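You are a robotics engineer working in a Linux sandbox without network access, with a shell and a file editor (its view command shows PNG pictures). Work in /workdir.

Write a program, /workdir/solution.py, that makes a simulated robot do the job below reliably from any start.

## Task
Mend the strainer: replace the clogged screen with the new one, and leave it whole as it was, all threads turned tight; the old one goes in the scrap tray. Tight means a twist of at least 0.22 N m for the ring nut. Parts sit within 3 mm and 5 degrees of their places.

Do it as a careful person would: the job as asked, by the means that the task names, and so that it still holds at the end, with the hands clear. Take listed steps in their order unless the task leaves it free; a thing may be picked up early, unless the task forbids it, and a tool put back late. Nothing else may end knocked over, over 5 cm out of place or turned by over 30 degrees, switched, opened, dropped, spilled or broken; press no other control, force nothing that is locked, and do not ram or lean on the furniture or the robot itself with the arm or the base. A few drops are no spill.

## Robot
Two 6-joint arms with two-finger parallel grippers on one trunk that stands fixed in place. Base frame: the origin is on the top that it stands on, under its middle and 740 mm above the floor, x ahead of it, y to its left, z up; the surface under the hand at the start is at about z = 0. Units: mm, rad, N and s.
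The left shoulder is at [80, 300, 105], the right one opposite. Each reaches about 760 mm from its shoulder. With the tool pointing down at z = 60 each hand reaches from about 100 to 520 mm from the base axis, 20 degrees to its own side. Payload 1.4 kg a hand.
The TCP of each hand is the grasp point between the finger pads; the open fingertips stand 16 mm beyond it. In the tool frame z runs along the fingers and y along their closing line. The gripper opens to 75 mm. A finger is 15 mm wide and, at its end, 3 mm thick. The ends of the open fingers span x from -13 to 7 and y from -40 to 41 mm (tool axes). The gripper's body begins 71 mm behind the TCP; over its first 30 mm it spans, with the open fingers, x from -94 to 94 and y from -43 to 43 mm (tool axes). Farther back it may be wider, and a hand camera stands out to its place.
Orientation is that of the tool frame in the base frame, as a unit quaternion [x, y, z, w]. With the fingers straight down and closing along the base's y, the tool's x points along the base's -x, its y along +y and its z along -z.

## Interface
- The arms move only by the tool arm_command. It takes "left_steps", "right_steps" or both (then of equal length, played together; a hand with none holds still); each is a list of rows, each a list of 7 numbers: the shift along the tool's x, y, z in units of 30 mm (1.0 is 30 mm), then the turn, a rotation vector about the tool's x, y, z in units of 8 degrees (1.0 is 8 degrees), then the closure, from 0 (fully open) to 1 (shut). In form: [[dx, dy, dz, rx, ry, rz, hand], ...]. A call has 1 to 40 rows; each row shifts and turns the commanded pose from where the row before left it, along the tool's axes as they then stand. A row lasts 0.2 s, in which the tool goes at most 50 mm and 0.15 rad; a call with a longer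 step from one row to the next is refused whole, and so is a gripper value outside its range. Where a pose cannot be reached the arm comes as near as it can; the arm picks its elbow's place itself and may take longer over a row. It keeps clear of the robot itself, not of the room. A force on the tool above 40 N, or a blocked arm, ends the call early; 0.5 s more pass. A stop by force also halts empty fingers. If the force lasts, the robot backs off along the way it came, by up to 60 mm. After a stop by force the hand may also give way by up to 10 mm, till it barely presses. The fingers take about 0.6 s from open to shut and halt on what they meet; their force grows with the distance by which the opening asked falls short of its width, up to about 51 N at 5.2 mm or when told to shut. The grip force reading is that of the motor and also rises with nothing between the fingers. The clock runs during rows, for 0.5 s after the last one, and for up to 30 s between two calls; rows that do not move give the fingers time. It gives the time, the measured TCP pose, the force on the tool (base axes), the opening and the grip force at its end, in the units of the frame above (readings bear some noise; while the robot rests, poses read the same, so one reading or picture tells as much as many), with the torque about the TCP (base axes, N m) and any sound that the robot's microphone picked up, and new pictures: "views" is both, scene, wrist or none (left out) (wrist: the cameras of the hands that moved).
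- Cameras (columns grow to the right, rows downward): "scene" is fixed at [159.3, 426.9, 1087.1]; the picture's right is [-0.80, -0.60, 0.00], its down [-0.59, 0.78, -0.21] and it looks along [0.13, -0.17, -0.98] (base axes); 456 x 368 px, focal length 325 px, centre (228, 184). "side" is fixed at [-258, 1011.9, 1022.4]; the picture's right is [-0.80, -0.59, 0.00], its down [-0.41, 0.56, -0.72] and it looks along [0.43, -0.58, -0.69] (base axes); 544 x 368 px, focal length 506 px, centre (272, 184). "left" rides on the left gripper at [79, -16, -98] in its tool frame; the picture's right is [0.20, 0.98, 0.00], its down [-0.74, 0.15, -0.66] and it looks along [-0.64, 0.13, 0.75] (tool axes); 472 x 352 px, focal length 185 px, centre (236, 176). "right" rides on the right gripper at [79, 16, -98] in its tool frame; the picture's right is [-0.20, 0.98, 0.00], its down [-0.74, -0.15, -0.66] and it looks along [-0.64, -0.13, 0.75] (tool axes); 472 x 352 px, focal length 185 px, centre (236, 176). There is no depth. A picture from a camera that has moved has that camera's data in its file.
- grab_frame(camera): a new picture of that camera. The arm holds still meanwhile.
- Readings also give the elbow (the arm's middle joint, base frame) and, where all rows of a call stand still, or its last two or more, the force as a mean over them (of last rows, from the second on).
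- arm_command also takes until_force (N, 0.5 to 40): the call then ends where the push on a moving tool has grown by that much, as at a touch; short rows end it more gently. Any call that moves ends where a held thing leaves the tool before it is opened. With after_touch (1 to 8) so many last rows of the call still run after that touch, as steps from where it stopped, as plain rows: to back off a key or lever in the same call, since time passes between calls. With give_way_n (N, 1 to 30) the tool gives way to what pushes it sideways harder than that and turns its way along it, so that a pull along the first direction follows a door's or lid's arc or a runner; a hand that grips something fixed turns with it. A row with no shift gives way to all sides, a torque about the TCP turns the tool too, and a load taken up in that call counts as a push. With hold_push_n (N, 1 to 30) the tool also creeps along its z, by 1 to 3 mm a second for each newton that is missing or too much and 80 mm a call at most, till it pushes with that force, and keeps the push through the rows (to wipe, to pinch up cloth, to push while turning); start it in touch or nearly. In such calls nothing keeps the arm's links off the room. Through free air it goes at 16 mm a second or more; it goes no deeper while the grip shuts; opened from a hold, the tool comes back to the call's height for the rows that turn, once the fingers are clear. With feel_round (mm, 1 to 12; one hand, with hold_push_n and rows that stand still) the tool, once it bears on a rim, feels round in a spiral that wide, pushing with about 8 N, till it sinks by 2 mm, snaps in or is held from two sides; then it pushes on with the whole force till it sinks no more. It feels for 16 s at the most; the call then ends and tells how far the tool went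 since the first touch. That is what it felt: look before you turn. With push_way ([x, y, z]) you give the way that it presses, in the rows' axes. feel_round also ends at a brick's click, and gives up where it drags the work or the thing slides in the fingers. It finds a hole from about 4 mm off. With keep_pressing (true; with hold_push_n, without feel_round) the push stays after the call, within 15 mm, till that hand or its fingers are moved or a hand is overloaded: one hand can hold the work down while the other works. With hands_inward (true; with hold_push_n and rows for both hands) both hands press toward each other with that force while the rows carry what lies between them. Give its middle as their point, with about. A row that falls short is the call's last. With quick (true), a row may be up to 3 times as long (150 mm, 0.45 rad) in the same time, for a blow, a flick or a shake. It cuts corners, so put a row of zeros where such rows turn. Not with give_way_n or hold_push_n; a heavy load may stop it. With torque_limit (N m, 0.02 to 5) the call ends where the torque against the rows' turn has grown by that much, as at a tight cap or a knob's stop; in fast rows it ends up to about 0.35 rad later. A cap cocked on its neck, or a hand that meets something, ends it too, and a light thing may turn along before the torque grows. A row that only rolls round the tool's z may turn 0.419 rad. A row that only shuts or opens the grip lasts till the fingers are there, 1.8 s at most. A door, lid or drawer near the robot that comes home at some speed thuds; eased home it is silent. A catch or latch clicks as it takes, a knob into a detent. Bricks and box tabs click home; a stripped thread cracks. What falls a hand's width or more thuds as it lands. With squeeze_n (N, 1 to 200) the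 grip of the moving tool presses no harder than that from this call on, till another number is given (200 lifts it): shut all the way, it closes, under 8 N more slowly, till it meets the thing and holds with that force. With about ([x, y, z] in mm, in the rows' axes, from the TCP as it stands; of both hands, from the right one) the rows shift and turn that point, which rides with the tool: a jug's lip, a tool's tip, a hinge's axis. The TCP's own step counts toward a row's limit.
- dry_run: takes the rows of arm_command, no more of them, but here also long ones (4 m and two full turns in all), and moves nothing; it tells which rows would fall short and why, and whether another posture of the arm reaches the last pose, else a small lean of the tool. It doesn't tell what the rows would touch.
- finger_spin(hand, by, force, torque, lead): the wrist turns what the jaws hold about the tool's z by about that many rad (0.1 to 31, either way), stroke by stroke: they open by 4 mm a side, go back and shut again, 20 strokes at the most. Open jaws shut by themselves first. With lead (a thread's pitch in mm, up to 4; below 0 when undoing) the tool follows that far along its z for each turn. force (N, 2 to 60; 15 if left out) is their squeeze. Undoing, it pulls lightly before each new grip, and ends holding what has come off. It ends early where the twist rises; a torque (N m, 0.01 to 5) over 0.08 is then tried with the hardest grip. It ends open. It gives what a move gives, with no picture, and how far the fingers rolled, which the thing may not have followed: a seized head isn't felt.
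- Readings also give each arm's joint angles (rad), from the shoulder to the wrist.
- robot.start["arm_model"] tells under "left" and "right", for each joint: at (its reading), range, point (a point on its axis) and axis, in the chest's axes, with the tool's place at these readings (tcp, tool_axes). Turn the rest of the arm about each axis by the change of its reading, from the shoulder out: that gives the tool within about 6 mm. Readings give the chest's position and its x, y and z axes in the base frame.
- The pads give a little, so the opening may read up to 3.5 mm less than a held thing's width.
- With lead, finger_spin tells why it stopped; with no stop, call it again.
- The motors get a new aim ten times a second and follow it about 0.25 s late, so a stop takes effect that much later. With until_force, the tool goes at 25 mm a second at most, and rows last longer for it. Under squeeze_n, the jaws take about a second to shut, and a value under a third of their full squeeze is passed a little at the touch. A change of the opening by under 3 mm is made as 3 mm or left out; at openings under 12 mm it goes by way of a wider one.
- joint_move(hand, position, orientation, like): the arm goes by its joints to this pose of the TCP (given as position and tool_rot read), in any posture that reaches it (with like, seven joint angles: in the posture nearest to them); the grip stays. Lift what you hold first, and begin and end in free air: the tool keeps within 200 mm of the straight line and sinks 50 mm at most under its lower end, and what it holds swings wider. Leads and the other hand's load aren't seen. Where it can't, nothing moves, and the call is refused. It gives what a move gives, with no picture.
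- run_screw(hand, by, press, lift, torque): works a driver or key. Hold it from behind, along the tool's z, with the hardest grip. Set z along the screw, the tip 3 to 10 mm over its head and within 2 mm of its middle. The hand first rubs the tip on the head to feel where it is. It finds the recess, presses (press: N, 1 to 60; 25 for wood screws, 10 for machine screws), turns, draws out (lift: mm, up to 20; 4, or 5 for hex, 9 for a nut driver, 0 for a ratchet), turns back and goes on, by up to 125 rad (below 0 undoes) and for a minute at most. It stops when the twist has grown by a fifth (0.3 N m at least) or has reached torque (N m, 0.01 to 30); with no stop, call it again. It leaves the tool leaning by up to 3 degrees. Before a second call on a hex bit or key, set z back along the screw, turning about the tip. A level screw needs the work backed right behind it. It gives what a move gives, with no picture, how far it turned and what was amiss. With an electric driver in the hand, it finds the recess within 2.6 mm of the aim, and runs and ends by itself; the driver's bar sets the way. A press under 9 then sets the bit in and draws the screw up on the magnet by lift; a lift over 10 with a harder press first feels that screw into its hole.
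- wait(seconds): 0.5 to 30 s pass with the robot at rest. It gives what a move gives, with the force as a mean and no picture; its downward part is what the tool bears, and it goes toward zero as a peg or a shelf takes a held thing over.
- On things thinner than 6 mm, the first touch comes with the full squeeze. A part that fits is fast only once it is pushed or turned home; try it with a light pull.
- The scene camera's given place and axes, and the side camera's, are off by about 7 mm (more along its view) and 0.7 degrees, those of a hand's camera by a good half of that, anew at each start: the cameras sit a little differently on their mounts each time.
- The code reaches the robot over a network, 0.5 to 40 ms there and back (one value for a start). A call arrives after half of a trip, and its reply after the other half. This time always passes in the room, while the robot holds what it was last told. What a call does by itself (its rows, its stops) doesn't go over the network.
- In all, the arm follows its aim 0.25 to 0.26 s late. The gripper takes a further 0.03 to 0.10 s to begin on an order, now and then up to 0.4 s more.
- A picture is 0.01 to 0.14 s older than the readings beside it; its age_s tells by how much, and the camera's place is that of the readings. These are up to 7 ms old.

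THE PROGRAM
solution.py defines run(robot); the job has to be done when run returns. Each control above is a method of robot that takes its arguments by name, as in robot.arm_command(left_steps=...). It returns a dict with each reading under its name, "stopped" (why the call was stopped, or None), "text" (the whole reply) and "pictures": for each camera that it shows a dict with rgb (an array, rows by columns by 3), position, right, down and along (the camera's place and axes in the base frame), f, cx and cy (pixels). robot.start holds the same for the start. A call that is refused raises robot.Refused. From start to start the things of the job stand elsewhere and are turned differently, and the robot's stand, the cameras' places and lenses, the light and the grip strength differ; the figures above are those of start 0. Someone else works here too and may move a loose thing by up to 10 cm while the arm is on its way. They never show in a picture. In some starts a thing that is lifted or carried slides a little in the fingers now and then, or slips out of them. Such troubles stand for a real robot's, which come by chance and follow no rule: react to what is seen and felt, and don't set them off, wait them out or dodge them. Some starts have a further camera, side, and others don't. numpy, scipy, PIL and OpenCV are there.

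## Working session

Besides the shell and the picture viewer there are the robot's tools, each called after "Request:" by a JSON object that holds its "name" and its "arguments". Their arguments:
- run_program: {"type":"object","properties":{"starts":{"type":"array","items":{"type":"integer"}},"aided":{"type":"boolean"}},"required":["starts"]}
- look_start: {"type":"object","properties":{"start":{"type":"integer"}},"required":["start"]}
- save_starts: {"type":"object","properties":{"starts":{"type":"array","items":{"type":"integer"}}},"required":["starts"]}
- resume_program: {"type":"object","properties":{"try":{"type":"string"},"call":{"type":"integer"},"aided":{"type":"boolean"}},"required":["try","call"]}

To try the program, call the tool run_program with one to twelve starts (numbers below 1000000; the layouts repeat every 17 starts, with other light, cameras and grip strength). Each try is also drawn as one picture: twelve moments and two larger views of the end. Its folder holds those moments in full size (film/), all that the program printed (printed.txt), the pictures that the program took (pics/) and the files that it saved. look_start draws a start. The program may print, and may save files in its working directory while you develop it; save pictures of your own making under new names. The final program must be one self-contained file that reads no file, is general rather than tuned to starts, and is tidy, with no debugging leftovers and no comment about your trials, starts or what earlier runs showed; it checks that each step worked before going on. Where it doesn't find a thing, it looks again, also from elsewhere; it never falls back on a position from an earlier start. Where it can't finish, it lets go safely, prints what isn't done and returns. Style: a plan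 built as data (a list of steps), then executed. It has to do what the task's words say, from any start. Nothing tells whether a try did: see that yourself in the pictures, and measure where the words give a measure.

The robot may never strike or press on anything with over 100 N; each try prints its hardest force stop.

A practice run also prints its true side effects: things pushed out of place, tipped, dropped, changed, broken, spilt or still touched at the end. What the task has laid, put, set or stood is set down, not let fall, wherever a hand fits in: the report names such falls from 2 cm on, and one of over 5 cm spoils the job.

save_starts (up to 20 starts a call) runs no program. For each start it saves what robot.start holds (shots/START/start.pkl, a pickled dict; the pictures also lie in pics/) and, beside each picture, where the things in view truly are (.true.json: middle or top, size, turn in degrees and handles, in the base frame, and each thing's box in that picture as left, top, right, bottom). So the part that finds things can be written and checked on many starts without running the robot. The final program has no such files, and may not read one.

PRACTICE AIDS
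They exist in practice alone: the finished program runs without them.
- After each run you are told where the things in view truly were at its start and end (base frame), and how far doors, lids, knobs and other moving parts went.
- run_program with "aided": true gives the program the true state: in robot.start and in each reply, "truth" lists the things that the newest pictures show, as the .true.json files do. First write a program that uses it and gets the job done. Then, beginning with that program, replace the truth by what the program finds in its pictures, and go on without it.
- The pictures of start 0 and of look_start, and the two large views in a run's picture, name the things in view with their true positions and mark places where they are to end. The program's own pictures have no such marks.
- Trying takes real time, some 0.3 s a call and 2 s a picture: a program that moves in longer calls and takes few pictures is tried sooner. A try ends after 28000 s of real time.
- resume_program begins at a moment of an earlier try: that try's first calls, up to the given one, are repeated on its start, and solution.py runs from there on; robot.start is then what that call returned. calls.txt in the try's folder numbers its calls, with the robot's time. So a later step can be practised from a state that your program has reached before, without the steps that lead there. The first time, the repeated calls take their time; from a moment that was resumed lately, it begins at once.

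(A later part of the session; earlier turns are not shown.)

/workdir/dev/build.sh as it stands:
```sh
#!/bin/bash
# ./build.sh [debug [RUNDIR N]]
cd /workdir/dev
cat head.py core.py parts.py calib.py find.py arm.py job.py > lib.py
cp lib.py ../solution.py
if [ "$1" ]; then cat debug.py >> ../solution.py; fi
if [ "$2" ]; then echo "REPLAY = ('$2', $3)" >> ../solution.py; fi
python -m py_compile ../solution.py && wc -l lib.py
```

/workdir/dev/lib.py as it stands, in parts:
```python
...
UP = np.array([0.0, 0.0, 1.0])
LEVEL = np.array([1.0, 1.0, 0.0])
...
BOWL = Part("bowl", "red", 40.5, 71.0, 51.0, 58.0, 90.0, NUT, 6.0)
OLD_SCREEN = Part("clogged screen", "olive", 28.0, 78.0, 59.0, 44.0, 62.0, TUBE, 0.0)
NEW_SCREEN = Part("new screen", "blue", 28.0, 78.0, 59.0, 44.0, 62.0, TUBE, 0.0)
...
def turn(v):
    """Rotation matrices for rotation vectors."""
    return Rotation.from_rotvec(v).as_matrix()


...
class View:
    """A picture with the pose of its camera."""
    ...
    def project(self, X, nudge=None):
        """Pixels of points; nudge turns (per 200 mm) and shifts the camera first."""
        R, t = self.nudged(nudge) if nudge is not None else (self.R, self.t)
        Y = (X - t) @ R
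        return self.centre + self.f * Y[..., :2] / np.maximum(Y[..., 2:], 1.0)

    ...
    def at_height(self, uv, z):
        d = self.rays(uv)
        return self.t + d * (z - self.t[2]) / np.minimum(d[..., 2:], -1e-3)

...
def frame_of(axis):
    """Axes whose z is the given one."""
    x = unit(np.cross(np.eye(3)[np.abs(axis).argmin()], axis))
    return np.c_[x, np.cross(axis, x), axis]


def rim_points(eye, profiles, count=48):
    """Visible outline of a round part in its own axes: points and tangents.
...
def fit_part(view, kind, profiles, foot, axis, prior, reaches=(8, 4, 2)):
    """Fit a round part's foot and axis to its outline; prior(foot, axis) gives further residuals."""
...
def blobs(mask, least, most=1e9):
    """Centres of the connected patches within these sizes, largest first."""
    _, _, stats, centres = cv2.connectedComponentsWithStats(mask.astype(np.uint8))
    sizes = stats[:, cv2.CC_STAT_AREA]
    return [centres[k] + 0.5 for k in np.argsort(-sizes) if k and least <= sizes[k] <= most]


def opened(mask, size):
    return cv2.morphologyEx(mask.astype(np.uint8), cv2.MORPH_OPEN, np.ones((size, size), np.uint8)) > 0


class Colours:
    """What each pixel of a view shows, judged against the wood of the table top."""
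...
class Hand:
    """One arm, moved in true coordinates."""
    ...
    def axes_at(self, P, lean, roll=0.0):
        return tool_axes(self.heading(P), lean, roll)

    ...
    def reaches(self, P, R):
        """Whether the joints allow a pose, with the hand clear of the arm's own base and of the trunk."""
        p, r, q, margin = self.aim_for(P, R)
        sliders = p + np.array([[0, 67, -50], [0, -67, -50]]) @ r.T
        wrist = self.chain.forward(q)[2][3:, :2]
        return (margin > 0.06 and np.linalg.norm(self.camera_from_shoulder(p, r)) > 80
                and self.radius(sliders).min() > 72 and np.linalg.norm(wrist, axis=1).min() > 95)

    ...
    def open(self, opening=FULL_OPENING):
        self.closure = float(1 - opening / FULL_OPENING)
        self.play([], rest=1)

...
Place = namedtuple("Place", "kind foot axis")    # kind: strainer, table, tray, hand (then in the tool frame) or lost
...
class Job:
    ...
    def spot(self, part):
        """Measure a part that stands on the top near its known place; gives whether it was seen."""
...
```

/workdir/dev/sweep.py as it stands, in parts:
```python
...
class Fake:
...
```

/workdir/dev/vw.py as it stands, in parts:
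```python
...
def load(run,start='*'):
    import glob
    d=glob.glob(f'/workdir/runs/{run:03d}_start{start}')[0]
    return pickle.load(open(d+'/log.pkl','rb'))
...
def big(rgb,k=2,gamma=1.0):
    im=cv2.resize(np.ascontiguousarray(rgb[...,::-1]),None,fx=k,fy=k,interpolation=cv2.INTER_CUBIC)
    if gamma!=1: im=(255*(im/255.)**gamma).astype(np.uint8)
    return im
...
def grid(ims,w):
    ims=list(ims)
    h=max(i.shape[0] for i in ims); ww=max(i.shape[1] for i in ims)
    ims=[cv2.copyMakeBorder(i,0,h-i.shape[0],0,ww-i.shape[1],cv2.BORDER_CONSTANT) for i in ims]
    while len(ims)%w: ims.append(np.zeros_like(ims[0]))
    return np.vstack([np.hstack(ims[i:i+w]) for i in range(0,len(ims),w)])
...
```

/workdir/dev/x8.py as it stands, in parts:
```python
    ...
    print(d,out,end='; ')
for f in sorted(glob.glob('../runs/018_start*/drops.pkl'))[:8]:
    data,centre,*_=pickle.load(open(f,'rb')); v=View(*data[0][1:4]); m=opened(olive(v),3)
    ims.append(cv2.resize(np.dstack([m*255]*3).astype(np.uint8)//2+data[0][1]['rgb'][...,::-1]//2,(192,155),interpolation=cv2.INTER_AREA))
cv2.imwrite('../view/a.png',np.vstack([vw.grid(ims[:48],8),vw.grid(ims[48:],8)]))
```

Request:
{"name": "run_program", "arguments": {"starts": [0,1,2,3,4,5,6,7,8,9,10,13], "aided": true}}

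```text
start 0: the program ran to its end; ended at 409 s after 248 calls; force stops 0; side effects: none; picture: runs/020_start0/film.png
truly, at the start (base frame, mm): screen middle [351.0, 609.0, 39.0], turned 78.0 degrees; strainer bowl middle [300.0, 350.0, 93.0], turned -90.0 degrees; ring nut middle [300.0, 350.0, 62.0], turned -90.0 degrees; clogged screen middle [300.0, 350.0, 83.0], turned -90.0 degrees; scrap tray top [300.0, 80.0, 4.0], turned -90.0 degrees; leaflet middle [524.0, 349.0, 133.0], turned -89.0 degrees; scrap tray middle [300.0, 80.0, 20.0], turned -90.0 degrees
truly, at the end (base frame, mm): screen middle [301.0, 350.0, 83.0], turned 43.0 degrees; strainer bowl middle [300.0, 350.0, 93.0], turned -105.0 degrees; ring nut middle [300.0, 350.0, 62.0], turned -77.0 degrees; clogged screen middle [302.0, 78.0, 43.0], turned -143.0 degrees; scrap tray top [300.0, 80.0, 4.0], turned -90.0 degrees
put the bowl and its nut back: the bowl doesn't stand where it was seen
The strainer is mended.

start 1: the program ran to its end; ended at 415 s after 252 calls; force stops 0; side effects: none; picture: runs/020_start1/film.png
truly, at the start (base frame, mm): screen middle [258.0, 465.0, 39.0], turned -41.0 degrees; strainer bowl middle [300.0, 350.0, 93.0], turned -90.0 degrees; ring nut middle [300.0, 350.0, 62.0], turned -90.0 degrees; clogged screen middle [300.0, 350.0, 83.0], turned -90.0 degrees; scrap tray top [300.0, 80.0, 4.0], turned -90.0 degrees; leaflet middle [572.0, 245.0, 133.0], turned -81.0 degrees; scrap tray middle [300.0, 80.0, 20.0], turned -90.0 degrees
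truly, at the end (base frame, mm): screen middle [301.0, 350.0, 83.0], turned -118.0 degrees; strainer bowl middle [300.0, 350.0, 93.0], turned -81.0 degrees; ring nut middle [300.0, 350.0, 62.0], turned -84.0 degrees; clogged screen middle [310.0, 72.0, 43.0], turned -147.0 degrees; scrap tray top [300.0, 80.0, 4.0], turned -90.0 degrees
fit the new screen: the new screen doesn't stand where it was seen
The strainer is mended.

start 2: the program ran to its end; ended at 432 s after 272 calls; force stops 0; side effects: none; picture: runs/020_start2/film.png
truly, at the start (base frame, mm): screen middle [285.0, 219.0, 39.0], turned -17.0 degrees; strainer bowl middle [250.0, 50.0, 93.0], turned -90.0 degrees; ring nut middle [250.0, 50.0, 62.0], turned -90.0 degrees; clogged screen middle [250.0, 50.0, 83.0], turned -90.0 degrees; scrap tray top [250.0, -220.0, 4.0], turned -90.0 degrees; scrap tray middle [250.0, -220.0, 20.0], turned -90.0 degrees; leaflet middle [554.0, 55.0, 133.0], turned -94.0 degrees
truly, at the end (base frame, mm): screen middle [250.0, 50.0, 83.0], turned -72.0 degrees; strainer bowl middle [250.0, 50.0, 93.0], turned -90.0 degrees; ring nut middle [250.0, 50.0, 62.0], turned -80.0 degrees; clogged screen middle [251.0, -215.0, 43.0], turned -130.0 degrees; scrap tray top [250.0, -220.0, 4.0], turned -90.0 degrees; scrap tray middle [250.0, -220.0, 20.0], turned -90.0 degrees
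The strainer is mended.

start 3: the program ran to its end; ended at 346 s after 172 calls; force stops 0; side effects: none; picture: runs/020_start3/film.png
truly, at the start (base frame, mm): screen middle [365.0, 133.0, 39.0], turned 100.0 degrees; strainer bowl middle [300.0, 100.0, 93.0], turned -90.0 degrees; ring nut middle [300.0, 100.0, 62.0], turned -90.0 degrees; clogged screen middle [300.0, 100.0, 83.0], turned -90.0 degrees; scrap tray top [300.0, -170.0, 4.0], turned -90.0 degrees; scrap tray middle [300.0, -170.0, 20.0], turned -90.0 degrees; leaflet middle [551.0, 41.0, 133.0], turned -88.0 degrees
truly, at the end (base frame, mm): screen middle [371.0, 127.0, 39.0], turned 120.0 degrees; strainer bowl middle [174.0, 30.0, 35.0], turned -102.0 degrees; ring nut middle [173.0, 30.0, 10.0], turned -80.0 degrees; clogged screen middle [400.0, 38.0, 14.0], turned 178.0 degrees; scrap tray top [300.0, -170.0, 4.0], turned -90.0 degrees
set the bowl and its nut aside: the bowl slipped out of the fingers
put the clogged screen in the scrap tray: the clogged screen slipped out of the fingers
put the clogged screen in the scrap tray: the clogged screen doesn't stand where it was seen
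put the clogged screen in the scrap tray: the clogged screen doesn't stand where it was seen
put the clogged screen in the scrap tray: the clogged screen doesn't stand where it was seen
put the clogged screen in the scrap tray: the clogged screen doesn't stand where it was seen
Not done: put the clogged screen in the scrap tray; fit the new screen; put the bowl and its nut back; turn the ring nut tight; take the hand away

start 4: the program ran to its end; ended at 181 s after 103 calls; force stops 0; side effects: none; picture: runs/020_start4/film.png
truly, at the start (base frame, mm): screen middle [246.0, 191.0, 39.0], turned -163.0 degrees; strainer bowl middle [250.0, 50.0, 93.0], turned -90.0 degrees; ring nut middle [250.0, 50.0, 62.0], turned -90.0 degrees; clogged screen middle [250.0, 50.0, 83.0], turned -90.0 degrees; scrap tray top [250.0, -220.0, 4.0], turned -90.0 degrees; scrap tray middle [250.0, -220.0, 20.0], turned -90.0 degrees; leaflet middle [479.0, -21.0, 133.0], turned -99.0 degrees
truly, at the end (base frame, mm): screen middle [246.0, 191.0, 39.0], turned -163.0 degrees; strainer bowl middle [142.0, 132.0, 35.0], turned -72.0 degrees; ring nut middle [142.0, 132.0, 10.0], turned -29.0 degrees; clogged screen middle [250.0, 50.0, 83.0], turned -90.0 degrees; scrap tray top [250.0, -220.0, 4.0], turned -90.0 degrees; leaflet middle [479.0, -21.0, 133.0], turned -99.0 degrees; scrap tray middle [250.0, -220.0, 20.0], turned -90.0 degrees
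set the bowl and its nut aside: the arm fell short
set the bowl and its nut aside: the arm fell short
set the bowl and its nut aside: the arm fell short
set the bowl and its nut aside: the arm fell short
set the bowl and its nut aside: the arm fell short
take the hand away: the arm fell short
Not done: set the bowl and its nut aside; put the clogged screen in the scrap tray; fit the new screen; put the bowl and its nut back; turn the ring nut tight; take the hand away

start 5: the program ran to its end; ended at 432 s after 245 calls; force stops 0; side effects: none; picture: runs/020_start5/film.png
truly, at the start (base frame, mm): screen middle [228.0, 156.0, 39.0], turned 127.0 degrees; strainer bowl middle [350.0, 50.0, 93.0], turned -90.0 degrees; ring nut middle [350.0, 50.0, 62.0], turned -90.0 degrees; clogged screen middle [350.0, 50.0, 83.0], turned -90.0 degrees; scrap tray top [350.0, -220.0, 4.0], turned -90.0 degrees; scrap tray middle [350.0, -220.0, 20.0], turned -90.0 degrees; leaflet middle [578.0, 77.0, 133.0], turned -82.0 degrees
truly, at the end (base frame, mm): screen middle [350.0, 50.0, 83.0], turned 108.0 degrees; strainer bowl middle [350.0, 50.0, 93.0], turned -91.0 degrees; ring nut middle [350.0, 50.0, 62.0], turned -71.0 degrees; clogged screen middle [350.0, -221.0, 43.0], turned -124.0 degrees; scrap tray top [350.0, -220.0, 4.0], turned -90.0 degrees
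The strainer is mended.

start 6: the program ran to its end; ended at 467 s after 284 calls; force stops 0; side effects: none; picture: runs/020_start6/film.png
truly, at the start (base frame, mm): screen middle [302.0, 438.0, 39.0], turned 49.0 degrees; strainer bowl middle [250.0, 300.0, 93.0], turned -90.0 degrees; ring nut middle [250.0, 300.0, 62.0], turned -90.0 degrees; clogged screen middle [250.0, 300.0, 83.0], turned -90.0 degrees; scrap tray top [250.0, 30.0, 4.0], turned -90.0 degrees; leaflet middle [482.0, 403.0, 133.0], turned -101.0 degrees; scrap tray middle [250.0, 30.0, 20.0], turned -90.0 degrees
truly, at the end (base frame, mm): screen middle [251.0, 300.0, 83.0], turned 17.0 degrees; strainer bowl middle [250.0, 300.0, 93.0], turned -88.0 degrees; ring nut middle [250.0, 300.0, 62.0], turned -87.0 degrees; clogged screen middle [250.0, 28.0, 43.0], turned -145.0 degrees; scrap tray top [250.0, 30.0, 4.0], turned -90.0 degrees
fit the new screen: the new screen slipped out of the fingers
put the bowl and its nut back: the bowl slipped out of the fingers
The strainer is mended.

start 7: the program ran to its end; ended at 436 s after 258 calls; force stops 0; side effects: none; picture: runs/020_start7/film.png
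truly, at the start (base frame, mm): screen middle [265.0, 469.0, 39.0], turned -157.0 degrees; strainer bowl middle [300.0, 200.0, 93.0], turned -90.0 degrees; ring nut middle [300.0, 200.0, 62.0], turned -90.0 degrees; clogged screen middle [300.0, 200.0, 83.0], turned -90.0 degrees; scrap tray top [300.0, -70.0, 4.0], turned -90.0 degrees; leaflet middle [582.0, 228.0, 133.0], turned -92.0 degrees; scrap tray middle [300.0, -70.0, 20.0], turned -90.0 degrees
truly, at the end (base frame, mm): screen middle [299.0, 200.0, 83.0], turned 151.0 degrees; strainer bowl middle [300.0, 200.0, 93.0], turned -131.0 degrees; ring nut middle [300.0, 200.0, 62.0], turned -58.0 degrees; clogged screen middle [289.0, -30.0, 43.0], turned -153.0 degrees; scrap tray top [300.0, -70.0, 4.0], turned -90.0 degrees
put the clogged screen in the scrap tray: the clogged screen slipped out of the fingers
fit the new screen: the new screen slipped out of the fingers
The strainer is mended.

start 8: the program ran to its end; ended at 427 s after 257 calls; force stops 0; side effects: none; picture: runs/020_start8/film.png
truly, at the start (base frame, mm): screen middle [375.0, 291.0, 39.0], turned -64.0 degrees; strainer bowl middle [354.0, 71.0, 93.0], turned -135.0 degrees; ring nut middle [354.0, 71.0, 62.0], turned -135.0 degrees; clogged screen middle [354.0, 71.0, 83.0], turned -135.0 degrees; scrap tray top [163.0, -120.0, 4.0], turned -135.0 degrees; scrap tray middle [163.0, -120.0, 20.0], turned -135.0 degrees; leaflet middle [507.0, -135.0, 133.0], turned -148.0 degrees
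truly, at the end (base frame, mm): screen middle [353.0, 71.0, 83.0], turned -101.0 degrees; strainer bowl middle [354.0, 71.0, 93.0], turned -129.0 degrees; ring nut middle [354.0, 71.0, 62.0], turned -128.0 degrees; clogged screen middle [170.0, -107.0, 43.0], turned 158.0 degrees; scrap tray top [163.0, -120.0, 4.0], turned -135.0 degrees; scrap tray middle [163.0, -120.0, 20.0], turned -135.0 degrees
set the bowl and its nut aside: the bowl slipped out of the fingers
The strainer is mended.

start 9: the program ran to its end; ended at 415 s after 251 calls; force stops 0; side effects: none; picture: runs/020_start9/film.png
truly, at the start (base frame, mm): screen middle [101.0, 146.0, 39.0], turned -59.0 degrees; strainer bowl middle [300.0, 100.0, 93.0], turned -90.0 degrees; ring nut middle [300.0, 100.0, 62.0], turned -90.0 degrees; clogged screen middle [300.0, 100.0, 83.0], turned -90.0 degrees; scrap tray top [300.0, -170.0, 4.0], turned -90.0 degrees; scrap tray middle [300.0, -170.0, 20.0], turned -90.0 degrees; leaflet middle [526.0, 62.0, 133.0], turned -91.0 degrees
truly, at the end (base frame, mm): screen middle [300.0, 100.0, 83.0], turned -71.0 degrees; strainer bowl middle [300.0, 99.0, 93.0], turned -88.0 degrees; ring nut middle [300.0, 100.0, 62.0], turned -80.0 degrees; clogged screen middle [289.0, -137.0, 43.0], turned -113.0 degrees; scrap tray top [300.0, -170.0, 4.0], turned -90.0 degrees
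The strainer is mended.

start 10: the program ran to its end; ended at 415 s after 246 calls; force stops 0; side effects: none; picture: runs/020_start10/film.png
truly, at the start (base frame, mm): screen middle [225.0, 97.0, 39.0], turned 178.0 degrees; strainer bowl middle [350.0, 150.0, 93.0], turned -90.0 degrees; ring nut middle [350.0, 150.0, 62.0], turned -90.0 degrees; clogged screen middle [350.0, 150.0, 83.0], turned -90.0 degrees; scrap tray top [350.0, -120.0, 4.0], turned -90.0 degrees; leaflet middle [535.0, 266.0, 133.0], turned -78.0 degrees; scrap tray middle [350.0, -120.0, 20.0], turned -90.0 degrees
truly, at the end (base frame, mm): screen middle [350.0, 150.0, 83.0], turned -158.0 degrees; strainer bowl middle [350.0, 150.0, 93.0], turned -93.0 degrees; ring nut middle [350.0, 150.0, 62.0], turned -76.0 degrees; clogged screen middle [344.0, -83.0, 43.0], turned -116.0 degrees; scrap tray top [350.0, -120.0, 4.0], turned -90.0 degrees
The strainer is mended.

start 13: the program ran to its end; ended at 410 s after 247 calls; force stops 0; side effects: none; picture: runs/020_start13/film.png
truly, at the start (base frame, mm): screen middle [216.0, 383.0, 39.0], turned -86.0 degrees; strainer bowl middle [200.0, 200.0, 93.0], turned -90.0 degrees; ring nut middle [200.0, 200.0, 62.0], turned -90.0 degrees; clogged screen middle [200.0, 200.0, 83.0], turned -90.0 degrees; scrap tray top [200.0, -70.0, 4.0], turned -90.0 degrees; leaflet middle [450.0, 302.0, 133.0], turned -95.0 degrees; scrap tray middle [200.0, -70.0, 20.0], turned -90.0 degrees
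truly, at the end (base frame, mm): screen middle [200.0, 200.0, 83.0], turned -151.0 degrees; strainer bowl middle [200.0, 199.0, 93.0], turned -85.0 degrees; ring nut middle [200.0, 200.0, 62.0], turned -79.0 degrees; clogged screen middle [195.0, -61.0, 43.0], turned -120.0 degrees; scrap tray top [200.0, -70.0, 4.0], turned -90.0 degrees
The strainer is mended.
```

```bash
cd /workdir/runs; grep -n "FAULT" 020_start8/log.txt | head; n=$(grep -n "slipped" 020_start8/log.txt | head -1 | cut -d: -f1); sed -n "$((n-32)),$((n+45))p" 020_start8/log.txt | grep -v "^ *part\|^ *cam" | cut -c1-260
```

```text
227:  ** FAULT slide
299:  ** FAULT slide
398:  ** FAULT slide
 58 t130 n1 P [346.   76.5  72.1] lag [ 1.4  1.4 -4. ] F [-0.5, 0.8, -0.1] Tz -0.01 gap 57.2 
 59 t134 n19 P [345.3  74.2  72.8] lag [ 0.6 -0.8 -4.2] F [1.0, -1.6, 0.7] Tz -0.02 gap 57.2 
 > nut_lifts
  60 t136 n3 P [345.4  75.3  83. ] lag [ 0.8  0.3 -7. ] F [-0.4, 0.0, -1.5] Tz -0.03 gap 57.2 
  61 t137 n3 P [345.1  74.5  74.6] lag [ 0.5 -0.5 -2.4] F [1.5, -1.9, -0.1] Tz -0.02 gap 57.2 
 < nut_lifts True 
 > leave_nut
  62 t138 n1 P [345.3  74.6  74.5] lag [ 0.7 -0.4 -2.5] F [0.3, -0.9, 1.2] Tz -0.05 gap 75.1 
  63 t140 n11 P [346.5  76.3 106.9] lag [ 1.9  1.3 -5.1] F [-0.4, 0.7, -2.3] Tz 0.03 gap 75.1 
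  64 t142 n4 P [346.6  76.9 154.7] lag [ 1.9  1.9 -5.2] F [2.0, -0.8, 0.6] Tz 0.03 gap 75.1 
> bring bowl table
 > keep_track
  65 look scene scre[375, 291, 39] y-64 t0 stra[354, 71, 93] y-135 t0 ring[354, 71, 70] y-87 t0 clog[354, 71, 83] y-135 t0 scra[163, -120, 20] y-135 t0
 > free_place bowl (0.35,0.45,0.25)
 < free_place [275.8 196.3   0. ] 
 > take_out bowl [275.8 196.3   0. ]
  > choose_grip bowl [345.8  76.3  58. ] [275.8 196.3   0. ]
  < choose_grip (0.35,0) 
  > travel [345.8  76.3 160. ] R
   66 t143 n5 P [346.8  76.  156.9] lag [ 2.1  1.  -3.1] F [1.1, -2.3, 1.4] Tz -0.04 gap 75.1 
  > sight
   67 look left scre[375, 291, 39] y-64 t0 stra[354, 71, 93] y-135 t0 ring[354, 71, 70] y-87 t0 clog[354, 71, 83] y-135 t0 scra[163, -120, 20] y-135 t0
  < sight view 
  68 t145 n3 P [347.6  76.  105.8] lag [ 2.9  0.9 -3.2] F [3.1, -2.0, 1.7] Tz 0.02 gap 75.1 
  69 t145 n1 P [347.1  75.6 107.3] lag [ 3.8  0.3 -4.2] F [0.8, -1.0, 1.0] Tz 0.0 gap 75.1 
  70 t146 n1 P [345.3  76.7 109.4] lag [ 3.1  0.9 -3.4] F [4.7, -3.6, 2.6] Tz 0.03 gap 75.1 
  > close_on bowl
   71 t149 n1 P [345.   76.8 109.5] lag [ 2.8  1.  -3.3] F [-2.7, 1.4, -0.4] Tz 0.03 gap 40.0 
  < close_on None {bowl:hand[16.9  0.  48.7][-19.8  -0.  -53.8]}
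  72 t151 n7 P [344.9  76.3 123. ] lag [ 2.6  0.5 -9.9] F [0.7, 0.1, -0.8] Tz -0.03 gap 40.0 
  73 t153 n9 P [343.1  77.3 194.8] lag [ 0.9  1.5 -4.2] F [1.8, -0.5, 0.7] Tz -0.02 gap 31.1 stopped in row 9 (left hand): the held thing left the tool; the commanded pose is now the measured one
  ! Trouble the bowl slipped out of the fingers
 ! Trouble the bowl slipped out of the fingers
> empty_hand
> withdraw
 74 t155 n1 P [343.2  77.4 194.5] lag [ 0.1  0.1 -0.3] F [0.7, 0.3, -0.5] Tz -0.01 gap 74.8 
> bring bowl table
 > search bowl
  > come_over_strainer
   > travel [345.8  76.3 165. ] R
    75 t157 n5 P [341.7  76.3 164.7] lag [-0.6  0.5 -0.3] F [1.9, -1.9, 2.4] Tz 0.0 gap 74.8 
  > seated_height bowl
   > sight
    76 look left scre[375, 291, 39] y-64 t0 stra[353, 71, 93] y-128 t0 ring[354, 71, 70] y-85 t0 clog[353, 71, 83] y-164 t0 scra[163, -120, 20] y-135 t0
   < sight view 
  < seated_height 59.93 
 < search strainer[345.8  76.3  58. ][ 0.   0.  57.3] 
 > keep_track
  77 look scene scre[375, 291, 39] y-64 t0 stra[353, 71, 93] y-128 t0 ring[354, 71, 70] y-85 t0 clog[353, 71, 83] y-164 t0 scra[163, -120, 20] y-135 t0
 > free_place bowl (0.35,0.45,0.25)
 < free_place [275.8 196.3   0. ] 
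 > take_out bowl [275.8 196.3   0. ]
  > choose_grip bowl [345.8  76.3  58. ] [275.8 196.3   0. ]
  < choose_grip (0.35,0) 
  > travel [345.8  76.3 160. ] R
   78 t158 n5 P [341.9  75.6 158.3] lag [-0.4 -0.1 -1.6] F [1.9, -0.6, 1.2] Tz 0.03 gap 74.8 
  > sight
   79 look left scre[375, 291, 39] y-64 t0 stra[353, 71, 93] y-128 t0 ring[354, 71, 70] y-85 t0 clog[353, 71, 83] y-164 t0 scra[163, -120, 20] y-135 t0
  < sight view 
  80 t160 n3 P [342.1  75.8 109.2] lag [-0.2  0.1  0.2] F [1.4, -1.4, 0.8] Tz 0.01 gap 74.8 
  81 t160 n1 P [344.3  75.7 108.9] lag [-0.9 -0.4  0. ] F [0.6, -0.7, 0.5] Tz -0.02 gap 74.8 
  82 t161 n1 P [344.7  76.  108.8] lag [-1.7 -0.6 -0.2] F [-0.9, 0.5, -0.1] Tz 0.03 gap 74.8 
  83 t162 n1 P [346.1  76.9 109. ] lag [-1.2  0.1 -0.1] F [-1.9, 1.1, -0.8] Tz 0.02 gap 74.8 
  > close_on bowl
   84 t164 n1 P [346.2  76.7 109.1] lag [-1.1 -0.1 -0. ] F [-4.8, 2.6, -0.1] Tz 0.07 gap 40.2 
  < close_on None {bowl:hand[17.6 -0.  48. ][-19.7  -0.  -53.8]}
  85 t166 n7 P [347.4  76.  126.8] lag [ 0.  -0.8 -6.1] F [-0.1, -0.4, -2.3] Tz 0.01 gap 40.2 
  86 t169 n9 P [346.5  77.4 197. ] lag [-0.9  0.7 -2. ] F [-0.4, 0.5, -1.3] Tz -0.01 gap 40.2 
 < take_out None {bowl:hand[17.6 -0.  48. ][-19.7  -0.  -53.8]}
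 > park bowl
```

```bash
cd /workdir/runs && n=$(grep -n "out of reach" 020_start4/log.txt | head -1 | cut -d: -f1); sed -n "$((n-8)),$((n+50))p" 020_start4/log.txt | grep -v "^ *part\|^ *cam" | cut -c1-400
```

```text
   78 t162 n2 P [134.1 126.1  53.9] lag [-0.3 -0.6  2.5] F [-0.8, 0.3, 0.4] Tz 0.02 gap 40.1 
   79 t163 n2 P [134.6 125.3  50.7] lag [ 0.1 -0.5  3.3] F [0.5, 1.9, 2.1] Tz 0.0 gap 40.1 
   80 t164 n2 P [134.4 124.9  50.2] lag [ 0.2 -0.5  6.8] F [-0.6, -4.6, 2.3] Tz -0.01 gap 40.1 
   81 t164 n2 P [134.3 124.9  50.2] lag [ 0.3 -0.3 10.8] F [-0.3, 1.6, 5.5] Tz 0.01 gap 40.1 
  < lower 0.80 
  > release table
   82 t166 n2 P [135.8 124.5  50.4] lag [ 1.8 -0.8  1.2] F [-1.5, -5.5, -1.6] Tz -0.06 gap 40.1 
   83 t167 n1 P [135.1 124.7  50.4] lag [ 1.1 -0.6  1.2] F [-0.6, 0.7, -1.3] Tz -0.01 gap 75.0 
   84 t168 n6 P [134.1 123.4  97.9] lag [-0.4 -1.4 -7.4] F [0.0, -1.3, -1.1] Tz 0.02 gap 75.0  right hand out of reach, approached as far as the arm can: row 5 (row 5: the arm would meet the other arm; short by 4.0 mm and 0.0 rad)
   ! Trouble the arm fell short
  ! Trouble the arm fell short
 ! Trouble the arm fell short
> empty_hand
> withdraw
 85 t169 n3 P [134.1 123.4  97.7] lag [ -0.3   0.4 -22.3] F [0.5, -0.3, -0.9] Tz -0.02 gap 75.0  right hand out of reach, approached as far as the arm can: row 1 (row 1: the arm would meet the other arm; short by 11.0 mm and 0.0 rad)
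> bring bowl table
 > keep_track
  86 look scene scre[246, 191, 39] y-163 t0 stra[142, 132, 35] y-72 t0 ring[142, 132, 10] y-29 t0 clog[250, 50, 83] y-90 t0 scra[250, -220, 20] y-90 t0
 > free_place bowl (0.35,0.45,0.25)
 < free_place [134.1 125.2   0. ] 
 > pick_up bowl [134.1 125.2   0. ]
  > withdraw
   87 t170 n3 P [134.1 123.5  97.8] lag [ -0.3   0.6 -22.2] F [0.1, -0.6, -1.1] Tz -0.02 gap 75.0  right hand out of reach, approached as far as the arm can: row 1 (row 1: the arm would meet the other arm; short by 12.0 mm and 0.0 rad)
  > approach bowl [134.1 125.2   0. ]
   > choose_grip bowl [134.2 125.7   0. ] [134.1 125.2   0. ]
   < choose_grip (0.35,0) 
   > travel [134.2 125.7 126. ] R
    88 t171 n5 P [134.1 123.5  97.8] lag [ -0.5  -1.7 -28.4] F [0.8, -0.3, -0.8] Tz 0.01 gap 75.0  right hand out of reach, approached as far as the arm can: row 1 (row 1: the arm would meet the other arm; short by 14.0 mm and 0.0 rad)
    ! Trouble the arm fell short
   ! Trouble the arm fell short
  ! Trouble the arm fell short
 ! Trouble the arm fell short
> empty_hand
> withdraw
 89 t172 n3 P [134.  123.5  97.9] lag [ -0.4   0.4 -22.1] F [0.7, 0.6, -0.5] Tz 0.05 gap 75.0  right hand out of reach, approached as far as the arm can: row 1 (row 1: the arm would meet the other arm; short by 11.0 mm and 0.0 rad)
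> bring bowl table
 > keep_track
  90 look scene scre[246, 191, 39] y-163 t0 stra[142, 132, 35] y-72 t0 ring[142, 132, 10] y-29 t0 clog[250, 50, 83] y-90 t0 scra[250, -220, 20] y-90 t0
 > free_place bowl (0.35,0.45,0.25)
 < free_place [134.1 125.2   0. ] 
 > pick_up bowl [134.1 125.2   0. ]
  > withdraw
   91 t172 n3 P [134.  123.5  97.9] lag [ -0.3   0.4 -22.1] F [-0.2, -0.5, -0.1] Tz 0.0 gap 75.0  right hand out of reach, approached as far as the arm can: row 1 (row 1: the arm would meet the other arm; short by 11.0 mm and 0.0 rad)
  > approach bowl [134.1 125.2   0. ]
   > choose_grip bowl [134.2 125.7   0. ] [134.1 125.2   0. ]
   < choose_grip (0.35,0) 
   > travel [134.2 125.7 126. ] R
    92 t173 n5 P [134.  123.6  98. ] lag [ -0.6  -1.6 -28.2] F [0.2, -0.4, -1.2] Tz 0.04 gap 75.0  right hand out of reach, approached as far as the arm can: row 1 (row 1: the arm would meet the other arm; short by 14.0 mm and 0.0 rad)
    ! Trouble the arm fell short
   ! Trouble the arm fell short
  ! Trouble the arm fell short
 ! Trouble the arm fell short
> empty_hand
> withdraw
 93 t174 n3 P [134.  123.6  98. ] lag [ -0.3   0.4 -22. ] F [0.3, -0.2, -0.7] Tz 0.02 gap 75.0  right hand out of reach, approached as far as the arm can: row 1 (row 1: the arm would meet the other arm; short by 11.0 mm and 0.0 rad)
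> bring bowl table
 > keep_track
  94 look scene scre[246, 191, 39] y-163 t0 stra[142, 132, 35] y-72 t0 ring[142, 132, 10] y-29 t0 clog[250, 50, 83] y-90 t0 scra[250, -220, 20] y-90 t0
 > free_place bowl (0.35,0.45,0.25)
```

```bash
cd /workdir/dev && cp lib.py ../keep/v2_wip.py
cat > x11.py <<'E'
import vw,cv2,glob,pickle,numpy as np
from lib import *
np.set_printoptions(precision=1,suppress=True)
ims=[]
for f in sorted(glob.glob('../runs/018_start*/drops.pkl')):
    data,centre,*_=pickle.load(open(f,'rb'))
    T={o['name']:o for o in data[0][4] if 'centre' in o}
    if 'strainer bowl' in T and 'ring nut' in T:
        b,n=T['strainer bowl'],T['ring nut']; print(f[12:19],b['centre'],b['tilt'],n['centre'],n['tilt'],'apart %.0f'%np.linalg.norm(np.subtract(b['centre'],n['centre'])),{k:v for k,v in b.items() if k not in('name','centre','tilt')} if not ims else '')
    for name,pic,R,t,truth,off in data[1:]:
        o=[o for o in truth if o['name']==name]
        if name!='strainer bowl' or not o or o[0]['tilt']<30: continue
        v=View(pic,R,t); u=v.project(np.array(o[0]['centre'])+off)
        ims.append(vw.big(cv2.getRectSubPix(pic['rgb'],(130,120),tuple(map(float,u))),2.4,0.8))
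cv2.imwrite('../view/a.png',vw.grid(ims,5))
E
python x11.py
```

```text
start0/ [268.0, 529.0, 31.0] 114 [271.0, 539.0, 29.0] 128 apart 11 {'size': [48.0, 48.0, 70.0], 'yaw': 11.0, 'foot_top_z': [-14.0, 77.0]}
start10 [309.0, 307.0, 28.0] 107 [308.0, 309.0, 30.0] 119 apart 3 
start13 [272.0, 204.0, 29.0] 108 [276.0, 202.0, 29.0] 122 apart 4 
start2/ [380.0, 85.0, 35.0] 0 [380.0, 86.0, 10.0] 0 apart 25 
start3/ [154.0, 35.0, 25.0] 99 [180.0, 46.0, 29.0] 92 apart 29 
start7/ [146.0, 145.0, 25.0] 101 [168.0, 148.0, 29.0] 93 apart 23 
start8/ [299.0, 157.0, 35.0] 0 [299.0, 157.0, 10.0] 0 apart 25 
start9/ [392.0, 329.0, 25.0] 87 [366.0, 327.0, 28.0] 90 apart 26 
```

View /workdir/view/a.png

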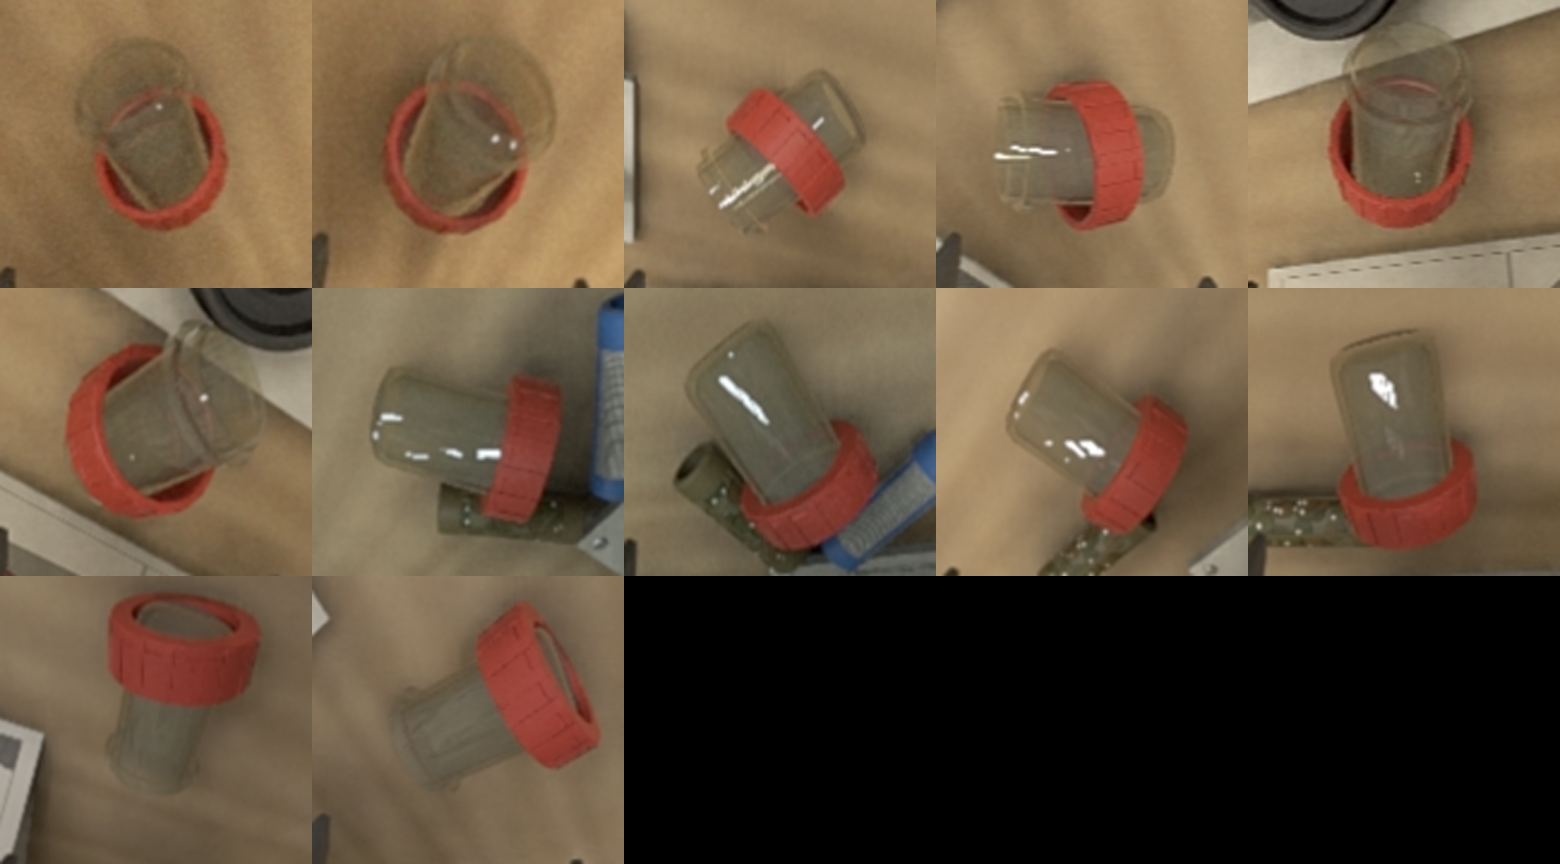

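```bash
cd /workdir/dev && cat > x12.py <<'E'
from sweep import *
H=Hand(Fake(),'left'); print(H.chain.limits.round(2))
def ok(r,z,lean,roll):
    P=H.chain.base+[r,0,z]; return H.reaches(P,H.axes_at(P,lean,roll))
rolls=np.arange(-180,181,15)
for lean in (-0.6,-0.5,0):
    print('lean',lean,'  rolls -180..180 by 15')
    for r in (130,170,220,270,320,370,420,470,520):
        print(r,''.join('#' if ok(r,19,lean,np.radians(a)) and ok(r,75,lean,np.radians(a)) else '+' if ok(r,19,lean,np.radians(a)) and ok(r,45,lean,np.radians(a)) else '.' for a in rolls))
print('standing'); 
for lean in (0.97,1.07): print(lean,[r for r in range(200,700,20) if ok(r,59,lean,0) and ok(r,125,lean,0)])
E
python x12.py
```

```text
[[-2.58  3.02]
 [-1.54  2.06]
 [ 0.03  3.05]
 [-1.54  1.54]
 [ 0.03  3.11]
 [-2.06  2.06]]
lean -0.6   rolls -180..180 by 15
130 .+#....###########....#+.
170 ..#########+++#########..
220 ...######++...++######...
270 ...######+.....+######...
320 ....####+.......+####....
370 ....###+.........+###....
420 ....###...........###....
470 ....##.............##....
520 ....##.............+#....
lean -0.5   rolls -180..180 by 15
130 .###...###########...###.
170 ..#####################..
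220 ...########+++########...
270 ...######++...++######...
320 ....####+.......+####....
370 ....####.........####....
420 ....###...........###....
470 ....##+...........+##....
520 ....#+.............+#....
lean 0   rolls -180..180 by 15
130 ....#...#......##...#....
170 ....######...########....
220 ....#################....
270 ....#################....
320 ....#################....
370 ....#################....
420 ....#################....
470 .....#++.........++#.....
520 .........................
standing
0.97 [240, 260, 280, 300, 320, 340, 360, 380, 400, 420, 440, 460, 480, 500, 520, 540, 560, 580, 600, 620, 640, 660]
1.07 [240, 260, 280, 300, 320, 340, 360, 380, 400, 420, 440, 460, 480, 500, 520, 540, 560, 580, 600, 620, 640, 660, 680]
```

```bash
cd /workdir/dev && cat >> find.py <<'E'


def find_lying(view, part, near):
    """A part on its side near a point, from the shape of its colour's patch: (share that agrees, foot, axis)."""
    radius, length = max(r for r, _ in part.profiles[0]), part.profiles[-1][-1][1]
    mask = opened(getattr(Colours(view), part.colour), 3)
    rows, columns = np.nonzero(mask)
    X = view.at_height(np.c_[columns, rows] + 0.5, radius)
    best = (0.0, None, None)
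    for uv in blobs(mask, 60):
        seed = view.at_height(uv, radius)
        if np.linalg.norm(seed - near) < 130:
            middle, sides, angle = cv2.minAreaRect(X[np.linalg.norm(X - seed, axis=1) < length + 5, :2].astype(np.float32))
            along = turn(UP * np.radians(angle))[:, int((sides[1] > sides[0]) == (length > 2 * radius))]
            for guess in (along, -along):
                prior = lambda foot, axis: np.r_[(foot + axis * length / 2 - [*middle, radius]) / [20, 20, 3], (axis - guess) / 0.1]
                foot, axis, (count, share) = fit_part(view, part.colour, part.profiles, [*middle, radius] - guess * length / 2, guess, prior)
                if share > best[0] and count > 25:
                    best = (share, foot, axis)
    return best
E
./build.sh; cat > x13.py <<'E'
import vw,cv2,glob,pickle,time,numpy as np
from lib import *
np.set_printoptions(precision=1,suppress=True)
ims=[]; N={'screen':NEW_SCREEN,'clogged screen':OLD_SCREEN,'strainer bowl':BOWL}
for want in N:
 for f in sorted(glob.glob('../runs/018_start*/drops.pkl')):
    data,centre,*_=pickle.load(open(f,'rb'))
    for name,pic,R,t,truth,off in data[1:]:
        o=[o for o in truth if o['name']==(name if name!='strainer bowl' else 'ring nut')]
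        if name!=want or not o: continue
        part=N[name]; o=o[0]; c=np.array(o['centre'])+off
        v=View(pic,R,t); t0=time.time(); share,foot,axis=find_lying(v,part,c*LEVEL+[15,-15,0])
        class H: look=lambda: v
        j=Job.__new__(Job); j.hand=H; j.places={part:Place('table',c*LEVEL+[15,-15,0],UP)}
        L=part.profiles[-1][-1][1]
        print(f[17:19],name[:5],'z',o['centre'][2],'tilt',o['tilt'],'| stand',j.spot(part),'| lie %.2f'%share,*(() if foot is None else (foot+axis*L/2-c,np.degrees(axis[2]).round())))
        im=vw.big(pic['rgb'],1.5,.8)
        if foot is not None:
            Rm=frame_of(axis); X,T=rim_points((v.t-foot)@Rm,part.profiles)
            for u in v.project(foot+X@Rm.T)*1.5: cv2.circle(im,tuple(u.astype(int)),1,(0,255,0))
            cv2.circle(im,tuple((v.project(foot+axis*60)*1.5).astype(int)),4,(255,0,255))
        ims.append(cv2.getRectSubPix(im,(170,150),tuple(map(float,v.project(c)*1.5))))
cv2.imwrite('../view/a.png',vw.grid(ims,9))
E
python x13.py
```

```text
1341 lib.py
0/ scree z 14.0 tilt 90 | stand False | lie 0.89 [ 1.1 -0.8  1.6] 1.0
0/ scree z 14.0 tilt 90 | stand False | lie 0.87 [0.2 1.2 1.8] 1.0
10 scree z 14.0 tilt 90 | stand False | lie 0.89 [2.7 2.8 0.5] -1.0
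10 scree z 14.0 tilt 90 | stand False | lie 0.92 [ 3.1  3.7 -0.7] 2.0
2/ scree z 39.0 tilt 0 | stand True | lie 0.25 [  8.4  -8.6 -25.7] -2.0
2/ scree z 39.0 tilt 0 | stand True | lie 0.32 [ 22.7  13.4 -27. ] -6.0
3/ scree z 14.0 tilt 90 | stand False | lie 0.92 [-0.5 -2.1  0.3] -1.0
3/ scree z 14.0 tilt 90 | stand False | lie 0.92 [ 1.2 -0.5 -0.5] -2.0
7/ scree z 14.0 tilt 90 | stand False | lie 0.92 [ 0.4 -1.2  2.3] 1.0
7/ scree z 14.0 tilt 90 | stand False | lie 0.91 [0.6 0.3 2.6] 1.0
8/ scree z 49.0 tilt 0 | stand True | lie 0.27 [ 21.2 -14.5 -35.7] -3.0
8/ scree z 49.0 tilt 0 | stand True | lie 0.34 [ 26.   15.2 -32.1] 8.0
9/ scree z 39.0 tilt 0 | stand True | lie 0.00
9/ scree z 39.0 tilt 0 | stand True | lie 0.31 [ 26.1   1.1 -25.9] 1.0
0/ clogg z 14.0 tilt 90 | stand False | lie 0.56 [ 2.3 -0.6  2.8] 0.0
0/ clogg z 14.0 tilt 90 | stand False | lie 0.60 [ 3.2 -0.9  2.7] -0.0
2/ clogg z 39.0 tilt 180 | stand True | lie 0.29 [ 66.5  29.1 -23.2] -3.0
2/ clogg z 39.0 tilt 180 | stand True | lie 0.27 [ 32.8  -1.6 -25.2] 2.0
3/ clogg z 14.0 tilt 90 | stand False | lie 0.34 [ 1.2 17.5  2.9] 6.0
3/ clogg z 14.0 tilt 90 | stand False | lie 0.00
7/ clogg z 14.0 tilt 90 | stand False | lie 0.26 [17.9 28.6  0.5] -1.0
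7/ clogg z 14.0 tilt 90 | stand False | lie 0.00
8/ clogg z 18.0 tilt 90 | stand False | lie 0.58 [ 4.1 -5.5  3. ] 2.0
8/ clogg z 18.0 tilt 90 | stand False | lie 0.60 [ 5.2 -4.8  3.5] -3.0
9/ clogg z 32.0 tilt 57 | stand False | lie 0.64 [ 10.7  -5.6 -21.5] 6.0
9/ clogg z 32.0 tilt 57 | stand False | lie 0.30 [ 17.1   4.8 -16.5] 4.0
0/ strai z 29.0 tilt 128 | stand False | lie 0.41 [ 0.8 18.4  0.2] 5.0
0/ strai z 29.0 tilt 128 | stand False | lie 0.44 [16.6 16.1 -2.6] 4.0
10 strai z 30.0 tilt 119 | stand False | lie 0.72 [ 5.3  3.  -1.5] 6.0
10 strai z 30.0 tilt 119 | stand False | lie 0.44 [-2.1  6.8 -2.7] 10.0
13 strai z 29.0 tilt 122 | stand False | lie 0.44 [15.9 -6.2  0.4] 3.0
13 strai z 29.0 tilt 122 | stand False | lie 0.00
2/ strai z 10.0 tilt 0 | stand True | lie 0.00
2/ strai z 10.0 tilt 0 | stand True | lie 0.00
3/ strai z 29.0 tilt 92 | stand False | lie 0.95 [-2.2 -4.4  0.5] -1.0
3/ strai z 29.0 tilt 92 | stand False | lie 0.94 [-2.1 -2.   2.3] -2.0
7/ strai z 29.0 tilt 93 | stand False | lie 1.00 [ 2.1 -2.2  0.6] -2.0
7/ strai z 29.0 tilt 93 | stand False | lie 0.97 [ 1.9 -1.6  2. ] -2.0
8/ strai z 10.0 tilt 0 | stand True | lie 0.00
8/ strai z 10.0 tilt 0 | stand True | lie 0.00
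9/ strai z 28.0 tilt 90 | stand False | lie 1.00 [-6.6  3.   0.3] 0.0
9/ strai z 28.0 tilt 90 | stand False | lie 0.96 [-6.5  2.2 -0.2] -0.0
```

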